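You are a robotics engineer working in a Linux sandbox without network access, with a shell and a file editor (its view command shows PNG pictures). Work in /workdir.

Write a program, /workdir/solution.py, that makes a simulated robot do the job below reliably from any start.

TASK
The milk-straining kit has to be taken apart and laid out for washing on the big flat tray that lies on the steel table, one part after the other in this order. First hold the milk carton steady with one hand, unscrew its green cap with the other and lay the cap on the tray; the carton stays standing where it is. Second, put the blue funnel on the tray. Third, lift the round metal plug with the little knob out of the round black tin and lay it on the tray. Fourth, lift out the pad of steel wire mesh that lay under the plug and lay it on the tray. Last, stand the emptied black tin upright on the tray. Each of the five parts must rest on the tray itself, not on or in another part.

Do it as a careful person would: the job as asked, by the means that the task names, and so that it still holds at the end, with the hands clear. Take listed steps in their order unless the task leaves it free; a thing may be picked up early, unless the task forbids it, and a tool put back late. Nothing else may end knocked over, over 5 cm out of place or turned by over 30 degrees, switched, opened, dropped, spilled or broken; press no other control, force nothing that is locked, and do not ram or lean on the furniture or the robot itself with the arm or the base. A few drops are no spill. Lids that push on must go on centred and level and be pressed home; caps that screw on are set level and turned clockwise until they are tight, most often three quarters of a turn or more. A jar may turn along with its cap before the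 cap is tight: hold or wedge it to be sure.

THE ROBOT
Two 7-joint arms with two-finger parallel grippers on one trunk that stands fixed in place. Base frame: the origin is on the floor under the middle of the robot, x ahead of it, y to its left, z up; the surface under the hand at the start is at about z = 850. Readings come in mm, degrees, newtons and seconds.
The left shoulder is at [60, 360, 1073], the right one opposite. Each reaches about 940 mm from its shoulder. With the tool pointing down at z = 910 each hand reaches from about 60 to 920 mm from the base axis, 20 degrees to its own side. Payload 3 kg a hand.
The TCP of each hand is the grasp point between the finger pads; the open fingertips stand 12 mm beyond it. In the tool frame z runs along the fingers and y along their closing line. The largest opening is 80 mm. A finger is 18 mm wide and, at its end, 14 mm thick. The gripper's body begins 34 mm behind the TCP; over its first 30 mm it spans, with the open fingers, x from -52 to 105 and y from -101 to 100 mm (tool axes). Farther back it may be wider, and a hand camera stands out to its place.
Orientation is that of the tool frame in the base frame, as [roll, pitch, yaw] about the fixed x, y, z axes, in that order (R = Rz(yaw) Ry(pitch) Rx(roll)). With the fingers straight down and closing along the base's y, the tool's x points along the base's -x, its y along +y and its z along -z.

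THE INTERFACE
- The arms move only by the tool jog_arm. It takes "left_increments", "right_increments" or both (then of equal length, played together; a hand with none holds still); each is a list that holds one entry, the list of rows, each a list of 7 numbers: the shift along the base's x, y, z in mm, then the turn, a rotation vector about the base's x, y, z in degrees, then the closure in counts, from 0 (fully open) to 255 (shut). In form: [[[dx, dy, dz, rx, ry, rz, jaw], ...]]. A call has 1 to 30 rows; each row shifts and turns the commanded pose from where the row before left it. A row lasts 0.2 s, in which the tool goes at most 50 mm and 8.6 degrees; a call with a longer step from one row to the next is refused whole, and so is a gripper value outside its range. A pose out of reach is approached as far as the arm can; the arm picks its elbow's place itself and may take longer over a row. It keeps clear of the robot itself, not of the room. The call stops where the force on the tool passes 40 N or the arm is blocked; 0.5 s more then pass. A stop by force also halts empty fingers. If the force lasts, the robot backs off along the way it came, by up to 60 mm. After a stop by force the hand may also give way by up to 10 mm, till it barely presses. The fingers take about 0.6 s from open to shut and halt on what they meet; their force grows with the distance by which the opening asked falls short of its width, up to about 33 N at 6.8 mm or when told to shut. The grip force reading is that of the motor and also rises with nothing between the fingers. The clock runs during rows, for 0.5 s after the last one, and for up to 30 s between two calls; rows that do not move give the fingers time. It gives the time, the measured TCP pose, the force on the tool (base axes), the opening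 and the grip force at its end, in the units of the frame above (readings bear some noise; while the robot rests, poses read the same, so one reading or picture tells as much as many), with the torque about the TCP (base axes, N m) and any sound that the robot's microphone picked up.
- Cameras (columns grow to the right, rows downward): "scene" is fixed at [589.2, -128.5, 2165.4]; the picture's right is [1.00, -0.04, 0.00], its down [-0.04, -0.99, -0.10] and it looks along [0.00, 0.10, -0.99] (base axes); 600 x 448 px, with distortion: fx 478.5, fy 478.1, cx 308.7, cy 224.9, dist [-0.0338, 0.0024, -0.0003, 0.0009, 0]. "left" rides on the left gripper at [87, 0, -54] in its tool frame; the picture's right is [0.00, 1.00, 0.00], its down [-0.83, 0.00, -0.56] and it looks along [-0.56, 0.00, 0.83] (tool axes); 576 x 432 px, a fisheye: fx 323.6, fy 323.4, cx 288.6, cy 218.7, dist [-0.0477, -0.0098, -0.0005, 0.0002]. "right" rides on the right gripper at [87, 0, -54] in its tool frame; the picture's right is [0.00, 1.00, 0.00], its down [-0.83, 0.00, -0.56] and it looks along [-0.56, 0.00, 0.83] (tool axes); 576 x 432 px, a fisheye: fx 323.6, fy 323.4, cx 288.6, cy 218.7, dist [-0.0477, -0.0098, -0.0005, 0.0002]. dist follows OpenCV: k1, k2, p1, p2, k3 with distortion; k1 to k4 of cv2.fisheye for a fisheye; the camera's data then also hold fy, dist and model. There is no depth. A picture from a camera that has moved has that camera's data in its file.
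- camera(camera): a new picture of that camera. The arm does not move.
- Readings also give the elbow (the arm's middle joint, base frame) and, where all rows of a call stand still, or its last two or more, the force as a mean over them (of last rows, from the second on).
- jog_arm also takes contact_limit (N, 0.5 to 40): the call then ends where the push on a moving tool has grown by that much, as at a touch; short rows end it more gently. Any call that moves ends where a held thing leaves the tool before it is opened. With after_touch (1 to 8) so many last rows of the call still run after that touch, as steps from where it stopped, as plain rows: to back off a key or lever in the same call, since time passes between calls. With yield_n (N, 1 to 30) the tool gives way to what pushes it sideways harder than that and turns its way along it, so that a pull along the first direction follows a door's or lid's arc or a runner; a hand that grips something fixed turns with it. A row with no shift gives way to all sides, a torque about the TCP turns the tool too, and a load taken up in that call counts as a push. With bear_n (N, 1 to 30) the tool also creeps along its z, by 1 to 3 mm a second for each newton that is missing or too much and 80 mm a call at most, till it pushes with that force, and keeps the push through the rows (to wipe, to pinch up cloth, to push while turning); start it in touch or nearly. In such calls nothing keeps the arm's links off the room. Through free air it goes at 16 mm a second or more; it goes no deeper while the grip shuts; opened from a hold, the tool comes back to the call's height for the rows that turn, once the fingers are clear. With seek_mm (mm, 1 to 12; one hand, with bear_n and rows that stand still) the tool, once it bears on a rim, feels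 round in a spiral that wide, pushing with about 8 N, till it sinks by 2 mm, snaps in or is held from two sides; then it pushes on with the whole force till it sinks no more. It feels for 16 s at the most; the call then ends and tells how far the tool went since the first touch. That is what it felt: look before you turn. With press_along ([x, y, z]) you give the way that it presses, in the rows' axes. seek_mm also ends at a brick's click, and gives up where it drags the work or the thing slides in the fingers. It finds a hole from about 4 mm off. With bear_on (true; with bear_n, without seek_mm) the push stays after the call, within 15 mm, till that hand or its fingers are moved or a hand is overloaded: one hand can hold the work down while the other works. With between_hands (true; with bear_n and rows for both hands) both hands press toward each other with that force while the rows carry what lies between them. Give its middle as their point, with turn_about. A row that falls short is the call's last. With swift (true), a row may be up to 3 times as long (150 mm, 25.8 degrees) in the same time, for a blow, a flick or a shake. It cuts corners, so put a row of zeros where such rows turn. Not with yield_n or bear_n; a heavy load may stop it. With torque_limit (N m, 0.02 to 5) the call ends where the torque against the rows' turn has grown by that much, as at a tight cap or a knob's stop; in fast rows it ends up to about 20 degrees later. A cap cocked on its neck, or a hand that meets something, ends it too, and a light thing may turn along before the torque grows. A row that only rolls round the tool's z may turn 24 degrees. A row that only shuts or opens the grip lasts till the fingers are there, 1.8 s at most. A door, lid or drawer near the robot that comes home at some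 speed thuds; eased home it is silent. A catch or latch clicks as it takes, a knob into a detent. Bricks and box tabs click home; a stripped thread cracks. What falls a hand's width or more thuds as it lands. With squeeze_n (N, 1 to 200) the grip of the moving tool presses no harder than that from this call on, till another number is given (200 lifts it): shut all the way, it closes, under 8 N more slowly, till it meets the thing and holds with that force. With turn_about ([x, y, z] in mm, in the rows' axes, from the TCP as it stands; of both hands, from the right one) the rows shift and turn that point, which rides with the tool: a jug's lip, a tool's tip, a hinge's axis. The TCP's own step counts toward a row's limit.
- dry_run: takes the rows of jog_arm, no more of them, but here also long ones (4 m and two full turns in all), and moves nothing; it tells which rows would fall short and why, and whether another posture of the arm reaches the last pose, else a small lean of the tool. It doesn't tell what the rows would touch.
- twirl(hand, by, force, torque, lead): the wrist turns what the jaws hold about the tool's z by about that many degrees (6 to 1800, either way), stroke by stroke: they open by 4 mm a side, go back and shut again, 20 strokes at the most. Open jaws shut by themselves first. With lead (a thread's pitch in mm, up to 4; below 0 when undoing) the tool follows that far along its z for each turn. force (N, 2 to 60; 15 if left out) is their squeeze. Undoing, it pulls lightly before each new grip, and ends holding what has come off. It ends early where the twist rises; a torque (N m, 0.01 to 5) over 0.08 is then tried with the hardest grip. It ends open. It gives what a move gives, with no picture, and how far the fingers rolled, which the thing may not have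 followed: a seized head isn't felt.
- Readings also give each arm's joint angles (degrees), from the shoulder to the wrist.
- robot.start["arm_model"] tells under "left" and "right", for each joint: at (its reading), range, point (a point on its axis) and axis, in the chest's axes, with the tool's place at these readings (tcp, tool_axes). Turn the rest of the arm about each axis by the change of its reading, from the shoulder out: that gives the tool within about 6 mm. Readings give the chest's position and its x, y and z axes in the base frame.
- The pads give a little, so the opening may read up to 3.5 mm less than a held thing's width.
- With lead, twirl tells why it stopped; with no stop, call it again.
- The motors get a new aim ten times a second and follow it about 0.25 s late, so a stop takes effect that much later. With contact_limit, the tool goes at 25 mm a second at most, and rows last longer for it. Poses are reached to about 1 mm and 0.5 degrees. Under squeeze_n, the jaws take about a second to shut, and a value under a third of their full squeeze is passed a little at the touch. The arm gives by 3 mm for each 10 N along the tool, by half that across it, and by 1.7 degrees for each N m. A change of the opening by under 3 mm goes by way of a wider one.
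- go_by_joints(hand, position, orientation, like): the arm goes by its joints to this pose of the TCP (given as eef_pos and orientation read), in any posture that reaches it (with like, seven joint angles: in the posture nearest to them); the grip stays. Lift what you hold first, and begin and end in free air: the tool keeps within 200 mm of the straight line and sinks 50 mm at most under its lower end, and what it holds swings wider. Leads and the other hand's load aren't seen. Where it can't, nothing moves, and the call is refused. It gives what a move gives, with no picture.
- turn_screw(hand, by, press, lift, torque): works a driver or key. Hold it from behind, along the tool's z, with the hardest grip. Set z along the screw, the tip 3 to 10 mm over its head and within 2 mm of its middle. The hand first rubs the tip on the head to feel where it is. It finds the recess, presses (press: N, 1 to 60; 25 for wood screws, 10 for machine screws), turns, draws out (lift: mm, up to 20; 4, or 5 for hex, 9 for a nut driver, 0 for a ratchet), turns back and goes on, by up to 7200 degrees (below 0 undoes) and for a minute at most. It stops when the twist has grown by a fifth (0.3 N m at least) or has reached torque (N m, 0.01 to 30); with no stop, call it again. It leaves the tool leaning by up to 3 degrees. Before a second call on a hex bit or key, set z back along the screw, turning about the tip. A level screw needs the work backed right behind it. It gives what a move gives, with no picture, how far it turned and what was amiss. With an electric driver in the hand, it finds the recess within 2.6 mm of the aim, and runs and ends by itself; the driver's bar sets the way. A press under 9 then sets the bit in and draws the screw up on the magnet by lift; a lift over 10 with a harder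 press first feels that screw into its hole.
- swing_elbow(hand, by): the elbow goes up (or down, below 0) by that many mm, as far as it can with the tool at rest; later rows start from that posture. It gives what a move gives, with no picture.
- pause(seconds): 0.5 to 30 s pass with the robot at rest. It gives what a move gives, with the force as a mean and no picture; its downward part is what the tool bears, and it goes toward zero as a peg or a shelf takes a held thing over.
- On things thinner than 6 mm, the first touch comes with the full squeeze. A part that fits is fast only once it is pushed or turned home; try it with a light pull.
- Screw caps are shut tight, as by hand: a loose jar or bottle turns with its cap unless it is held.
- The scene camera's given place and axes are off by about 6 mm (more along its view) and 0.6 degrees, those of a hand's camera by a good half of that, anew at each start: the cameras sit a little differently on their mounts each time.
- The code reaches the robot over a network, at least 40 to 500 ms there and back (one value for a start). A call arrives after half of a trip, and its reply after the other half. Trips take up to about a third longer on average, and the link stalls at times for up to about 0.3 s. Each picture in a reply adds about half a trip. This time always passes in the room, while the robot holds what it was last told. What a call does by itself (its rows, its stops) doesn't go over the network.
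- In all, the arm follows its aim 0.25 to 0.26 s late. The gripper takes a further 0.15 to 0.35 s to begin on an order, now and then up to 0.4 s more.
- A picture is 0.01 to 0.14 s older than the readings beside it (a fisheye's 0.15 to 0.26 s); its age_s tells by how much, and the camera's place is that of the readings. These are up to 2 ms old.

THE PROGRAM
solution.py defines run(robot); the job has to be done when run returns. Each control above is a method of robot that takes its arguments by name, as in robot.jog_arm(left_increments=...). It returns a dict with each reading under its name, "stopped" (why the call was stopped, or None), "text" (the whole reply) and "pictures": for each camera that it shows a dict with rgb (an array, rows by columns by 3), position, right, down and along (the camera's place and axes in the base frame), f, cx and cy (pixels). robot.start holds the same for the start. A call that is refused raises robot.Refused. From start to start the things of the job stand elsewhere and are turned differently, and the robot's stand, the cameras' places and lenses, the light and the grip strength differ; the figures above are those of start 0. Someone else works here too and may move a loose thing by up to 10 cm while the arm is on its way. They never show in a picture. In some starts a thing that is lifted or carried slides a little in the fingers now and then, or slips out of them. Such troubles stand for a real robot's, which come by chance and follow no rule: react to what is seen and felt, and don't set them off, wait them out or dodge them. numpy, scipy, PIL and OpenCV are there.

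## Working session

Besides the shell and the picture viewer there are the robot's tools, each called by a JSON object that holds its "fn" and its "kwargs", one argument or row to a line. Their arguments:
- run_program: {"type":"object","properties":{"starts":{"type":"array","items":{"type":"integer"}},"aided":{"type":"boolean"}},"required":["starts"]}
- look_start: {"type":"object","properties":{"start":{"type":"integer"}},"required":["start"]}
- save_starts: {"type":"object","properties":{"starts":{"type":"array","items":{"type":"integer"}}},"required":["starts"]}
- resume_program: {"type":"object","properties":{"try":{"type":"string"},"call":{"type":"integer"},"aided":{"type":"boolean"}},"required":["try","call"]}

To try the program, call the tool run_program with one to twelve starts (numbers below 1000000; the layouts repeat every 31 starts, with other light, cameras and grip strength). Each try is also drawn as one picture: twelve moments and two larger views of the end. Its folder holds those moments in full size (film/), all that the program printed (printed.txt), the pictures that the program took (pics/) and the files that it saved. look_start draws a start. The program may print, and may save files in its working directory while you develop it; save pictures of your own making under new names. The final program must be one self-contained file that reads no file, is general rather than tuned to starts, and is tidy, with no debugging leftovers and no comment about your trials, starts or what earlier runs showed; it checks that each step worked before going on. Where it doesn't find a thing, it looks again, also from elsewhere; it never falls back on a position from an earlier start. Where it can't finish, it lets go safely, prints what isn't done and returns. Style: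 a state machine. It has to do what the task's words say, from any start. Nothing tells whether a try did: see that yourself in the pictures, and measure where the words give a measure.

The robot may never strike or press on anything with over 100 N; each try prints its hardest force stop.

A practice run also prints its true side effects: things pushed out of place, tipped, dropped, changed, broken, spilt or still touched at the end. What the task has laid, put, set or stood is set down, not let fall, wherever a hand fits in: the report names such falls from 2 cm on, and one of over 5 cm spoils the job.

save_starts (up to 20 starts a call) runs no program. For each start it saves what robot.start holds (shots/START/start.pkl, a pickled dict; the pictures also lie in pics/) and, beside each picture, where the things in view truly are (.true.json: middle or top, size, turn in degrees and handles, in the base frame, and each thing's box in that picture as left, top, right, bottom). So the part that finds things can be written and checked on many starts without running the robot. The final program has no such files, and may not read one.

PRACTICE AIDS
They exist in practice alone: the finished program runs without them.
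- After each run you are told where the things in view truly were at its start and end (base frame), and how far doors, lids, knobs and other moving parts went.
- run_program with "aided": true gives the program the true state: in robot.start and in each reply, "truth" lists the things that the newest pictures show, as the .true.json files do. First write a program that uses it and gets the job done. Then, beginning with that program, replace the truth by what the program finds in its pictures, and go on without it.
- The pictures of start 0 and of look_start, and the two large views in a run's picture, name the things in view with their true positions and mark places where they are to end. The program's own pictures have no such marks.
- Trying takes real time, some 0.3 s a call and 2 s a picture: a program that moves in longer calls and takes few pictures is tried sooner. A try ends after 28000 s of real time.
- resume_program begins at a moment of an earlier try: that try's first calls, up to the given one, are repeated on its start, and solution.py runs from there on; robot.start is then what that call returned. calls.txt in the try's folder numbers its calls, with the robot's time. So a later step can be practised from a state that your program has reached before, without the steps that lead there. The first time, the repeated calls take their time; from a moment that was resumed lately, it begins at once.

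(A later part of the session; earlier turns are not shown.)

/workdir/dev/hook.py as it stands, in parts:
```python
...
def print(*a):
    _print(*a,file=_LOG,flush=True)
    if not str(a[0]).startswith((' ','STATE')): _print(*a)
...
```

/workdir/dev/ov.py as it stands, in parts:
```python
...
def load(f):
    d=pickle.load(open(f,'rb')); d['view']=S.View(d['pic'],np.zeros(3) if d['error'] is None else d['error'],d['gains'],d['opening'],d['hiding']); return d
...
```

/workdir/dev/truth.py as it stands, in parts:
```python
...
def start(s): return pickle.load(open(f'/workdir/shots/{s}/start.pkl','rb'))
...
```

```bash
cd /workdir; cat src/f_job.py
```

```text
# ---------------------------------------------------------------------------- the job

PARKED = {hand: np.array([380, -SIDE[hand] * 520, 1300, SIDE[hand] * 40, -12, 0.0]) for hand in HANDS}
LOOKOUTS = [(330, 230, 1330, 0, 0), (420, 200, 1330, 0, 30), (560, 210, 1280, 0, 0), (330, 330, 1250, -35, 10)]
TRUSTED = {"carton": 0.35, "cap": 0.35, "funnel": 0.35, "plug": 0.45, "pad": 0.5, "tin": 0.4, "tray": 0.35}
PATIENCE = 8                 # so many setbacks are borne for each part

Load = namedtuple("Load", "hand part offset balls")


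class Job:
    """The state machine: each state is a method that returns the next state."""

    def __init__(self, robot):
        self.body = Body(robot)
        self.arms = self.body.arms
        self.things = {}         # where everything rests, as last seen
        self.done = set()        # the parts that were laid on the tray
        self.hold = None         # set while a hand is at the carton
        self.load = None         # set while a part is in a hand
        self.hand = None         # the hand that works on the present part

    @property
    def part(self):
        return next((part for part in PARTS if part not in self.done), None)

    def run(self):
        state, setbacks = self.survey, Counter()
        while state:
            try:
                state = state()
            except Trouble as trouble:
                print(f"{state.__name__} ({self.part}): {trouble}")
                setbacks[self.part] += 1
                state = self.recover if setbacks[self.part] <= PATIENCE else self.give_up

    # ---- moving about

    def travel(self, hand, goal):
        load = self.load.balls if self.load and self.load.hand == hand else None
        path = plan_path(self.arms[hand], self.body.pose(hand), goal, self.things, self.body.other(hand), load)
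        if path is None:
            raise Trouble(f"no clear way for the {hand} hand")
        self.body.follow(hand, path, 42 if load is None else 28)

    def park(self, hand):
        if norm(self.body.tcp(hand) - PARKED[hand][:3]) > 20:
            self.travel(hand, PARKED[hand])

    def lookout(self, hand, x, y, z, yaw, tilt):
        """A picture from high over the table; the figures are those for the left hand."""
        pose = np.array([x, -SIDE[hand] * y, z, -SIDE[hand] * yaw, tilt, 0.0])
        if "tray" in self.things:
            self.travel(hand, pose)
        else:
            self.body.follow(hand, [pose])
        return self.body.view(hand)

    def take_up(self, part, by):
        """Lift the gripped part and make sure that it has come along."""
        pose, thing = self.body.pose(self.hand), self.things.pop(part)
        foot = np.r_[thing.xy, thing.z]
        self.load = Load(self.hand, part, (foot - pose[:3]) @ turn("z", pose[3]), load_balls(part, foot, pose))
        self.body.rise(self.hand, by, step=10)
        self.check_load()

    def check_load(self):
        if self.body.opening(self.hand) < GRIPS[self.load.part].least or self.body.lost:
            raise Trouble(f"the {self.load.part} is no longer in the hand")

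    def let_go(self):
        """Open the fingers and note where the part must be."""
        pose, load = self.body.pose(self.hand), self.load
        xy = (pose[:3] + turn("z", pose[3]) @ load.offset)[:2]
        self.things[load.part] = Thing(xy, rest_height(load.part, xy, self.things))
        self.load = None
        self.body.grip(self.hand, min(self.body.opening(self.hand) + 30, 80))

    # ---- looking

    def look_at(self, hand, target, height=1200):
        """A picture from above a point."""
        pose = plan_look(self.arms[hand], target, height, self.body.pose(hand), blocks(self.things),
                         self.body.other(hand))
        if pose is None:
            raise Trouble(f"the {hand} hand has no view of {np.round(target)}")
        self.body.jaw[hand] = closure(80)
        self.travel(hand, pose)
        return self.body.view(hand)

    def look_at_thing(self, hand, name):
        thing = self.things[name]
        return self.look_at(hand, np.r_[thing.xy, thing.z + LOOKS[name][2]], 1250 if name == "carton" else 1200)

    def nearest_hand(self, xy):
        """The hand for a look at a place, with the other one out of its way."""
        hand = min(HANDS, key=lambda hand: abs(norm(xy - self.arms[hand].shoulder) - 480))
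        self.park(OTHER[hand])
        return hand

    def note(self, name, found):
        """Keep a fit if it is good; gives how far the thing is from where it was thought to be."""
        if found.score < TRUSTED[name]:
            return None
        before = self.things.get(name, found.thing)
        self.things[name] = found.thing
        return norm(found.thing.xy - before.xy)

    def spot(self, view, name, reach=115):
        """Find a thing again near its last place, as note does."""
        found = refine(view, name, self.things[name], reach)
        if found.thing and name != "carton":
            z = rest_height(name, found.thing.xy, self.things)
            if z != found.thing.z:
                found = refine(view, name, Thing(found.thing.xy, z), 30)
        return self.note(name, found)

    def glance(self, view, names):
        """Bring up to date those of the things that happen to be in full view."""
        for name in names:
            if name in self.things and norm(self.things[name].xy - view.eye[:2]) < 300:
                found = refine(view, name, self.things[name], 115)
                if found.seen > 0.8 and found.score > 0.5:
                    self.note(name, found)

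    def seek(self, name):
        """Look for a thing that is not at its last place: all round there, then from the lookouts."""
        last = self.things[name].xy
        for offset in [(0, 0), *(190 * heading(np.arange(0, 360, 90)))]:
            target = np.r_[np.clip(last + offset, [280, -600], [950, 600]), TABLE]
            view = self.look_at(self.nearest_hand(target[:2]), target, 1280)
            if self.note(name, search(view, name)) is not None:
                return
        for lookout in LOOKOUTS:
            for hand in HANDS:
                self.park(OTHER[hand])
                if self.note(name, search(self.lookout(hand, *lookout), name)) is not None:
                    return
        raise Trouble(f"the {name} is nowhere to be seen")

    # ---- states

    def survey(self):
        """Find the tray, the carton, the funnel and the tin."""
        for hand in HANDS:
            self.body.view(hand, self.body.robot.start["pictures"][hand])
        views, found = [], {}
        for lookout in LOOKOUTS:
            views += [self.lookout(hand, *lookout) for hand in HANDS]
            found = {name: max((search(view, name) for view in views), key=lambda fit: fit.score)
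                     for name in PATCHES}
            found["tray"] = search_tray(views)
            if all(fit.score >= TRUSTED[name] for name, fit in found.items()):
                for name, fit in found.items():
                    self.note(name, fit)
                return self.next_step
        raise Trouble("not seen: " + ", ".join(name for name in found if found[name].score < TRUSTED[name]))

    def next_step(self):
        if not self.things:
            return self.survey
        if self.hold:
            return self.leave_carton
        if self.part is None:
            return self.inspect
        return self.pick if "cap" in self.things else self.reach_carton

    def reach_carton(self):
        """Look at the carton and bring one hand to its side."""
        hand = self.nearest_hand(self.things["carton"].xy)
        view = self.look_at_thing(hand, "carton")
        moved = self.spot(view, "carton")
        if moved is None:
            self.seek("carton")
        if moved is None or moved > 30:
            raise Trouble("the carton was not where it had been")
        if not capped(view, self.things["carton"]):
            self.things["cap"] = Thing(self.things["carton"].xy)
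            raise Trouble("the cap is not on the carton")
        self.glance(view, ("funnel", "tin"))
        self.park(hand)
        for hold in plan_holds(self.arms, self.things):
            arm = self.arms[hold.hand]
            for height in SWING_HEIGHTS if hold.score > 0 else ():
                q, slack = arm.inverse(np.r_[hold.back[:2], height], hold.axes, hold.joints)
                way = plan_swing(arm, self.body.joints(hold.hand), q[0], blocks(self.things),
                                 self.body.other(hold.hand))
                if slack[0] > 2 and way is not None:
                    self.hold, self.hand = hold, OTHER[hold.hand]
                    self.body.swing(hold.hand, way)
                    if self.body.feel(hold.hand, hold.back, hold.axes, step=10, touch=4):
                        raise Trouble("something is in the way beside the carton")
                    return self.hold_carton
        raise Trouble("no way to hold the carton")

    def hold_carton(self):
        """See from above that the carton is still there, then close the fingers on it."""
        hand, before = self.hold.hand, self.things["carton"]
        moved = self.spot(self.look_at_thing(self.hand, "carton"), "carton")
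        carton = self.things["carton"]
        twist = wrap(carton.yaw - before.yaw, 180)
        if moved is None or moved > 10 or abs(twist) > 5:
            raise Trouble("the carton has moved")
        shift, axes = np.r_[carton.xy - before.xy, 0], turn("z", twist) @ self.hold.axes
        self.hold = self.hold._replace(back=self.hold.back + shift, axes=axes)
        self.body.slide(hand, self.hold.back, axes)
        if self.body.feel(hand, self.hold.tcp + shift, axes, step=3, touch=2):
            raise Trouble("the fingers met something on the way to the carton")
        if not 54 < self.body.grip(hand, 0, squeeze=25) < 66:
            raise Trouble("the fingers did not close on the carton")
        return self.unscrew

    def unscrew(self):
        """Turn the cap off the held carton and lift it clear."""
        hand = self.hand
        if self.spot(self.body.view(hand), "carton", 20) is None:
            raise Trouble("the held carton is not seen")
        xy = self.things["carton"].xy
        yaws = yaws_for(self.arms[hand], xy)[1:-1]
        pose = np.r_[xy, CAP_GRIP, min(yaws, key=lambda yaw: abs(yaw - self.body.pose(hand)[3])), 0, 0]
        self.body.jaw[hand] = closure(GRIPS["cap"].opening)
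        self.travel(hand, pose + [0, 0, 55, 0, 0, 0])
        self.body.slide(hand, pose[:3] + [0, 0, 18], tool_axes(pose))
        if self.body.feel(hand, pose[:3], tool_axes(pose)):
            raise Trouble("the fingers met something over the cap")
        if not any(self.body.unscrew(hand) for _ in range(3)):
            raise Trouble("the cap did not come off")
        self.things["cap"] = Thing(self.body.tcp(hand)[:2], self.body.tcp(hand)[2] - 13)
        self.take_up("cap", 30)
        self.body.follow(hand, [np.r_[self.body.tcp(hand), pose[3:]]])       # unwind the wrist
        return self.place

    def leave_carton(self):
        """Open the holding hand and take it away."""
        hand, arm = self.hold.hand, self.arms[self.hold.hand]
        self.body.grip(hand, 80)
        if self.body.tcp(hand)[2] < self.hold.back[2] + 5:
            self.body.slide(hand, self.hold.back, self.hold.axes, step=10)
        self.park(OTHER[hand])
        home = arm.upright(PARKED[hand])[0][0]
        for height in SWING_HEIGHTS:
            self.body.slide(hand, np.r_[self.body.tcp(hand)[:2], height], step=30)
            way = plan_swing(arm, self.body.joints(hand), home, blocks(self.things), self.body.other(hand))
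            if way is not None:
                self.body.swing(hand, way)
                self.hold = None
                return self.next_step
        raise Trouble("no way back from the carton")

    def plan_layout(self, hand, barred=()):
        """Spots on the tray for the parts that are still to go there, the present one by this hand."""
        hands = {self.part: [hand]}
        for part in PARTS:
            if part not in self.done and part != self.part:
                hands[part] = able_hands(self.arms, self.things.get(part, self.things.get("tin")))
        return plan_layout(self.arms, self.things, hands, barred)

    def choose_grasp(self, hands=HANDS):
        """The hand and pose that suit the part and its way to the tray best."""
        options = []
        for hand in hands:
            other = self.arms[OTHER[hand]]
            idle = other.bulk(other.upright(PARKED[OTHER[hand]])[0])[0]
            pose, score = plan_grasp(self.arms[hand], self.part, self.things, self.body.pose(hand), idle)
            if score >= 0:
                far = norm(pose[:2] - self.arms[hand].shoulder)
                options.append((score - 8 * self.plan_layout(hand)[1] - 0.04 * far, hand, pose))
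        if not options:
            raise Trouble(f"neither hand can get at the {self.part}")
        return max(options, key=lambda option: option[0])[1:]

    def pick(self):
        """Look at the next part from above, and again from just over it."""
        part = self.part
        if part not in self.things:
            self.things["pad"] = Thing(self.things["tin"].xy, FLOOR)
            self.things["plug"] = Thing(self.things["tin"].xy, FLOOR + 35)
        try:
            hand = self.choose_grasp()[0]
        except Trouble:
            hand = self.nearest_hand(self.things[part].xy)
        self.hand = hand
        self.park(OTHER[hand])
        view = self.look_at_thing(hand, part)
        self.update_surroundings(view)
        moved = self.spot(view, part)
        if moved is None:
            self.seek(part)
        if moved is None or moved > 30:
            raise Trouble(f"the {part} was not where it had been")
        self.pose = self.choose_grasp([hand])[1]
        thing = self.things[part]
        xy = self.pose[:2] if part == "tin" else thing.xy
        self.travel(hand, np.r_[xy, max(self.pose[2] + 50, TABLE + 115), self.pose[3], 0, 0])
        found = refine(self.body.view(hand), part, thing, 115)
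        if found.score < TRUSTED[part] or norm(found.thing.xy - thing.xy) > 8:
            self.note(part, found)
            raise Trouble(f"the {part} has moved")
        return self.grasp

    def update_surroundings(self, view):
        """Look at the carton and the tin; what lies in the tin has gone along with it."""
        before = self.things["tin"]
        self.glance(view, [name for name in ("carton", "tin") if name != self.part])
        for name in ("plug", "pad"):
            if name in self.things and inside(self.things[name], before):
                self.things[name].xy = self.things[name].xy + self.things["tin"].xy - before.xy

    def grasp(self):
        """Go down round the part, grip it and lift it."""
        hand, part, pose, grip = self.hand, self.part, self.pose, GRIPS[self.part]
        thing, tin = self.things[part], self.things["tin"]
        if part == "pad" and inside(thing, tin):
            over = np.r_[thing.xy, 0, pose[3], 0, 0]
            over[2] = lowest_in_tin(over[None], tin, grip.opening)[0] + 1
            self.reach_down(over)
            self.body.grip(hand, 0, squeeze=3)
            self.body.feel(hand, np.r_[pose[:2], self.body.tcp(hand)[2] + 1])
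            self.body.grip(hand, grip.opening)
            thing.xy = self.body.tcp(hand)[:2]
            self.body.feel(hand, pose[:3], tool_axes(pose), step=2)
        else:
            self.reach_down(pose)
        if not grip.least < self.body.grip(hand, 0, grip.squeeze) < grip.most:
            raise Trouble(f"the fingers did not close on the {part}")
        if part == "plug" and thing.z > FLOOR:
            self.things["pad"].xy = thing.xy
        self.take_up(part, 25)
        return self.place

    def reach_down(self, pose):
        hand = self.hand
        self.body.jaw[hand] = closure(GRIPS[self.part].opening)
        self.body.slide(hand, np.r_[pose[:2], self.body.tcp(hand)[2] - 10], tool_axes(pose), step=3)
        if self.body.feel(hand, pose[:3], tool_axes(pose)) and self.body.tcp(hand)[2] > pose[2] + 12:
            raise Trouble(f"the fingers met something over the {self.part}")

    def plan_setdown(self):
        """A pose in which the load rests on a free spot of the tray, and the way to just over it."""
        hand, arm, barred = self.hand, self.arms[self.hand], []
        now, other = self.body.pose(hand), self.body.other(hand)
        solids = blocks({n: t for n, t in self.things.items() if n != "tray"})
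        for _ in range(12):
            spots, crowding = self.plan_layout(hand, barred)
            if crowding > 60:
                break
            spot = np.r_[spots[self.part], FLOOR]
            poses = np.array([[*(spot - turn("z", yaw) @ self.load.offset), yaw, *np.round(now[4:] / 5) * 5]
                              for yaw in yaws_for(arm, spot[:2])])
            rooms = room(arm, poses, solids, other)
            scores = np.minimum(rooms, 40) - 0.05 * np.abs(poses[:, 3] - now[3])
            scores -= 0.3 * np.maximum(norm(poses[:, :2] - arm.shoulder) - 740, 0)
            for i in np.argsort(-scores)[:3]:
                over = poses[i] + [0, 0, 30, 0, 0, 0]
                path = plan_path(arm, now, over, self.things, other, self.load.balls) if rooms[i] > 12 else None
                if path is not None:
                    return poses[i], path
            barred.append(spot[:2])
        raise Trouble(f"no spot on the tray for the {self.part}")

    def tray_moved(self, views):
        """Find the tray again; tells whether it has been moved."""
        before, found = self.things["tray"], search_tray(views, self.things["tray"])
        if found.score < TRUSTED["tray"] or (norm(found.thing.xy - before.xy) < 18
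                                             and abs(wrap(found.thing.yaw - before.yaw, 180)) < 3):
            self.note("tray", found._replace(score=0))
            return False
        self.note("tray", found)
        return True

    def place(self):
        """Carry the load to the tray and set it down."""
        hand, part = self.hand, self.load.part
        pose, path = self.plan_setdown()
        self.body.follow(hand, path, step=28)
        self.check_load()
        if not self.hold and self.tray_moved([self.body.view(OTHER[hand])]):
            raise Trouble("the tray has moved")
        soft = part == "pad"
        landed = self.body.feel(hand, pose[:3] - [0, 0, 0 if soft else 8], tool_axes(pose),
                                step=2, touch=6 if part == "tin" else 2.5)
        self.check_load()
        if not landed and not soft:
            raise Trouble(f"the {part} did not touch the tray")
        self.let_go()
        self.body.rise(hand, 60)
        return self.confirm

    def confirm(self):
        """See that the part lies on the tray."""
        self.body.grip(self.hand, 80)
        if self.spot(self.body.view(self.hand), self.part, 40) is None or not on_tray(self.part, self.things):
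            raise Trouble(f"the {self.part} is not seen to lie on the tray")
        self.done.add(self.part)
        return self.next_step

    def inspect(self):
        """Look over the whole tray once more; a part that is amiss is done again."""
        for hand in HANDS:
            self.park(hand)
        views = [self.lookout(hand, *LOOKOUTS[0]) for hand in HANDS]
        self.note("tray", search_tray(views, self.things["tray"]))
        for part in PARTS:
            if all(self.spot(view, part, 15) is None for view in views):
                hand = self.nearest_hand(self.things[part].xy)
                if self.spot(self.look_at_thing(hand, part), part) is None:
                    self.done.discard(part)
        self.done = {part for part in self.done if on_tray(part, self.things)}
        if self.part:
            raise Trouble("a part does not lie on the tray")
        return self.finish

    def finish(self):
        for hand in HANDS:
            self.park(hand)
        print("All five parts lie on the tray.")

    def recover(self):
        """After a setback: go on with a part that is still held, else get the hand clear."""
        hand = self.hand
        if self.load and not self.body.lost and self.body.opening(hand) >= GRIPS[self.load.part].least:
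            self.body.rise(hand, 15)
            return self.place
        if self.load:
            self.let_go()
        elif hand and self.body.opening(hand) < GRIPS[self.part or "pad"].opening - 3:
            self.body.grip(hand, GRIPS[self.part or "pad"].opening)
        if hand and self.body.tcp(hand)[2] < CAP_TOP + 40:
            self.body.rise(hand, 60 if self.body.tcp(hand)[2] < TABLE + 150 else 35)
        return self.next_step

    def give_up(self):
        """Put down what is held, take the hands away and tell what is not done."""
        def put_down():
            if self.load:
                self.body.feel(self.hand, np.r_[self.body.tcp(self.hand)[:2], TABLE - self.load.offset[2] - 3])
                self.let_go()
            if self.hand:
                self.body.rise(self.hand, 50)

        for step in (put_down, lambda: self.hold and self.leave_carton(),
                     lambda: self.things and self.park("left"), lambda: self.things and self.park("right")):
            try:
                step()
            except Trouble as trouble:
                print(trouble)
        print("Not laid on the tray:", ", ".join(part for part in PARTS if part not in self.done))


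def run(robot):
    Job(robot).run()
```

```bash
cd /workdir; ls; ls shots | head -50; cat dev/mont.py; python3 dev/mont.py 3 0.8 shots/0/pics/*scene.png shots/4/pics/*scene.png shots/7/pics/*scene.png shots/9/pics/*scene.png shots/13/pics/*scene.png shots/20/pics/*scene.png; ls view
```

```text
build.sh
dev
pics
runs
shots
solution.py
src
start0
view
0
1
10
11
12
13
14
15
16
17
18
19
2
20
21
22
23
24
25
26
27
28
29
3
30
4
5
6
7
8
9
import sys,pickle,numpy as np
from PIL import Image, ImageDraw
def mont(files,out,cols=3,scale=1.0):
    ims=[]
    for f in files:
        im=Image.fromarray(pickle.load(open(f,'rb'))['pic']['rgb']) if f.endswith('.pkl') else Image.open(f).convert('RGB')
        im=im.resize((int(im.width*scale),int(im.height*scale)),Image.LANCZOS)
        ImageDraw.Draw(im).text((3,3),'/'.join(f.split('/')[-3:]),fill=(255,255,0)); ims.append(im)
    w=max(i.width for i in ims); h=max(i.height for i in ims)
    cols=min(cols,len(ims))
    M=Image.new('RGB',(w*cols,h*((len(ims)+cols-1)//cols)))
    for i,im in enumerate(ims): M.paste(im,((i%cols)*w,(i//cols)*h))
    M.save(out)
if __name__=='__main__':
    mont(sys.argv[3:],'/workdir/view/a.png',int(sys.argv[1]),float(sys.argv[2]))
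a.png
scenes0.png
scenes1.png
scenes2.png
```

View /workdir/view/a.png

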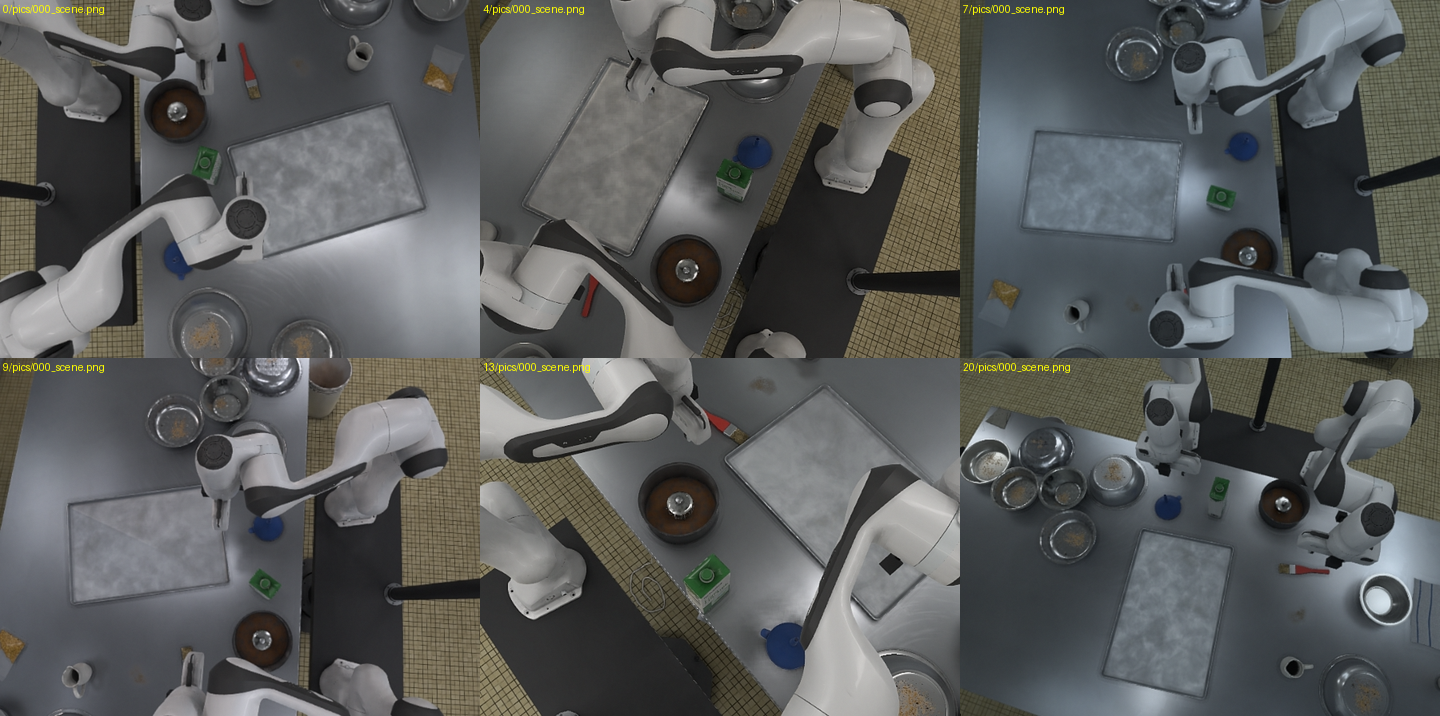

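```bash
cd /workdir; python3 - <<'P'
import pickle
st=pickle.load(open('shots/0/start.pkl','rb'))
for k,p in st['pictures'].items(): print(k,{a:(b if a!='rgb' else b.shape) for a,b in p.items()})
P
cat dev/ov.py; cat dev/t_see.py; cat dev/truth.py; grep -n "View(" dev/*.py; python3 -c "
import json;print(json.load(open('shots/0/pics/000_scene.true.json')))" | cut -c1-1500
```

```text
scene {'position': array([ 589.2, -128.5, 2165.4]), 'right': array([ 0.999 , -0.0445,  0.    ]), 'down': array([-0.0442, -0.9935, -0.1047]), 'along': array([ 0.0047,  0.1046, -0.9945]), 'f': 478.5, 'cx': 308.7, 'cy': 224.9, 'fy': 478.1, 'dist': array([-0.0338,  0.0024, -0.0003,  0.0009,  0.    ]), 'model': 'radial', 'age_s': 0.048, 'rgb': (448, 600, 3)}
right {'position': array([ 502.2, -128.1, 1283.1]), 'right': array([ 5.e-04,  1.e+00, -7.e-04]), 'down': array([0.8272, 0.    , 0.5621]), 'along': array([ 5.621e-01, -8.000e-04, -8.272e-01]), 'f': 323.6, 'cx': 288.6, 'cy': 218.7, 'fy': 323.4, 'dist': array([-0.0477, -0.0098, -0.0005,  0.0002]), 'model': 'fisheye', 'age_s': 0.218, 'rgb': (432, 576, 3)}
left {'position': array([ 418.2,  285.1, 1251.2]), 'right': array([ 2.e-04,  1.e+00, -6.e-04]), 'down': array([8.270e-01, 1.000e-04, 5.621e-01]), 'along': array([ 5.621e-01, -6.000e-04, -8.270e-01]), 'f': 323.6, 'cx': 288.6, 'cy': 218.7, 'fy': 323.4, 'dist': array([-0.0477, -0.0098, -0.0005,  0.0002]), 'model': 'fisheye', 'age_s': 0.243, 'rgb': (432, 576, 3)}
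import sys,pickle; sys.path[:0]=['/tmp','/workdir/dev']
import lib as S, numpy as np, cv2
from truth import txy
from PIL import Image, ImageDraw
def load(f):
    d=pickle.load(open(f,'rb')); d['view']=S.View(d['pic'],np.zeros(3) if d['error'] is None else d['error'],d['gains'],d['opening'],d['hiding']); return d
def px(v,P): return S.lens(v.picture,(np.asarray(P,float)-v.eye)@v.axes.T)
def ring(xy,r,z): return np.c_[S.heading(np.arange(0,361,5))*r+xy,np.full(73,z)]
def draw(v,curves,box=None,scale=3,gain=1.0):
    im=Image.fromarray(np.uint8(np.clip(v.picture['rgb']*gain,0,255)))
    if box is None:
        p=np.concatenate([px(v,c) for c in curves]); box=(*(p.min(0)-15).astype(int),*(p.max(0)+15).astype(int))
    im=im.crop(box); scale=scale or 600/max(im.size); im=im.resize((int(im.width*scale),int(im.height*scale)),Image.BICUBIC); D=ImageDraw.Draw(im)
    for i,c in enumerate(curves):
        for x,y in (px(v,c)-box[:2]+.5)*scale: D.ellipse((x-1,y-1,x+1,y+1),fill=[(255,255,0),(255,0,255),(0,255,255),(255,0,0),(0,255,0)][i%5])
    return im
def show(ims,cols=3):
    w=max(i.width for i in ims); h=max(i.height for i in ims); cols=min(cols,len(ims))
    M=Image.new('RGB',(w*cols,h*((len(ims)+cols-1)//cols)))
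    for i,im in enumerate(ims): M.paste(im,((i%cols)*w,(i//cols)*h))
    M.save('/workdir/view/a.png')
"""usage: t_see.py name glob  -- fit from a perturbed guess in every saved view that looks near the thing"""
import sys,glob; sys.path[:0]=['/workdir/dev']
from ov import *
from lib import *
np.set_printoptions(precision=1,suppress=True,linewidth=170)
def true_thing(T,n):
    t=T[n]; z=t['foot_top_z'][0]
    return Thing(txy(n,t),z,t['yaw'])
def cases(name,pats,far=330):
    for f in sorted(sum((glob.glob(p) for p in pats),[])):
        d=load(f); T=d['truth']
        if name not in T or T[name]['tilt']>20: continue
        t=true_thing(T,name); v=d['view']
        if name=='pad' and 'plug' in T and norm(txy('plug',T['plug'])-t.xy)<30: continue
        if name=='cap' and t.z>1000: continue
        if norm(v.eye[:2]-t.xy)>far: continue
        yield f,d,v,t
if __name__=='__main__':
    name=sys.argv[1]; r=np.random.default_rng(0)
    for f,d,v,t in cases(name,sys.argv[2:]):
        g=Thing(t.xy+r.uniform(-60,60,2),t.z,t.yaw+20); F=refine(v,name,g,115)
        if F.thing is None: print(f[5:],'none'); continue
        print(f'{f[5:-4]:40s} off {norm(v.eye[:2]-t.xy):4.0f} h {v.eye[2]-t.z:4.0f} z {t.z:.0f} score {F.score:.2f} seen {F.seen:.2f} err',F.thing.xy-t.xy)
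import json,pickle,numpy as np
NAMES={'carton':'long life milk carton','funnel':'funnel','tray':'baking tray','tin':'cake tin','plug':'plug','pad':'steel scourer','cap':'lid'}
def truth(s):
    T={}
    for c in ['scene','left','right']:
        for x in json.load(open(f'/workdir/shots/{s}/pics/000_{c}.true.json'))['things']: T[x['name']]=x
    return T
def start(s): return pickle.load(open(f'/workdir/shots/{s}/start.pkl','rb'))
def txy(n,t):
    xy=np.array(t['centre'][:2],float)
    if n=='funnel' and t['tilt']<20: xy=xy-10*np.array([np.cos(np.radians(t['yaw'])),np.sin(np.radians(t['yaw']))])
    return xy
def things(S,s,names=('carton','funnel','tray','tin')):
    T=truth(s); return {n:S.Thing(txy(n,T[NAMES[n]]),850.,T[NAMES[n]]['yaw']) for n in names}
dev/ov.py:6:    d=pickle.load(open(f,'rb')); d['view']=S.View(d['pic'],np.zeros(3) if d['error'] is None else d['error'],d['gains'],d['opening'],d['hiding']); return d
dev/t_see0.py:10:        g=S.grey_gains(S.View(p,e,[1,1,1],80,hid)); v=S.View(p,e,g,80,hid); V.append(v)
{'time_s': 0.0, 'things': [{'name': 'long life milk carton', 'centre': [475.0, 45.0, 951.0], 'size': [90.0, 61.0, 203.0], 'yaw': 71.0, 'tilt': 0, 'foot_top_z': [850.0, 1053.0], 'box': [239, 183, 277, 232]}, {'name': 'funnel', 'centre': [364.0, -254.0, 912.0], 'size': [135.0, 115.0, 125.0], 'yaw': -91.0, 'tilt': 0, 'foot_top_z': [850.0, 975.0], 'box': [205, 301, 242, 351]}, {'name': 'baking tray', 'centre': [872.0, 0.0, 860.0], 'size': [600.0, 400.0, 20.0], 'yaw': 14.0, 'tilt': 0, 'foot_top_z': [850.0, 870.0], 'box': [284, 126, 534, 325]}, {'name': 'plug', 'centre': [370.0, 250.0, 902.0], 'size': [68.0, 68.0, 27.0], 'yaw': -90.0, 'tilt': 0, 'foot_top_z': [889.0, 916.0], 'handles': [[370.0, 250.0, 911.0]], 'box': [209, 128, 233, 152]}, {'name': 'steel scourer',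 'centre': [370.0, 250.0, 871.0], 'size': [74.0, 74.0, 35.0], 'yaw': -90.0, 'tilt': 0, 'foot_top_z': [854.0, 889.0], 'box': [210, 132, 236, 155]}, {'name': 'cake tin', 'centre': [370.0, 250.0, 887.0], 'size': [210.0, 207.0, 75.0], 'yaw': -90.0, 'tilt': 0, 'foot_top_z': [850.0, 925.0], 'box': [179, 98, 259, 178]}, {'name': 'lid', 'centre': [475.0, 45.0, 1051.0], 'size': [27.0, 27.0, 11.0], 'yaw': 71.0, 'tilt': 0, 'foot_top_z': [1045.0, 1056.0], 'box': [250, 198, 261, 209]}, {'name': 'pastry brush', 'centre': [620.0, 400.0, 855.0], 'size': [210.0, 38.0, 11.0], 'yaw': -78.0, 'tilt': 0, 'foot_top_z': [849.0, 861.0], 'box': [299, 54, 322, 111]}]}
```

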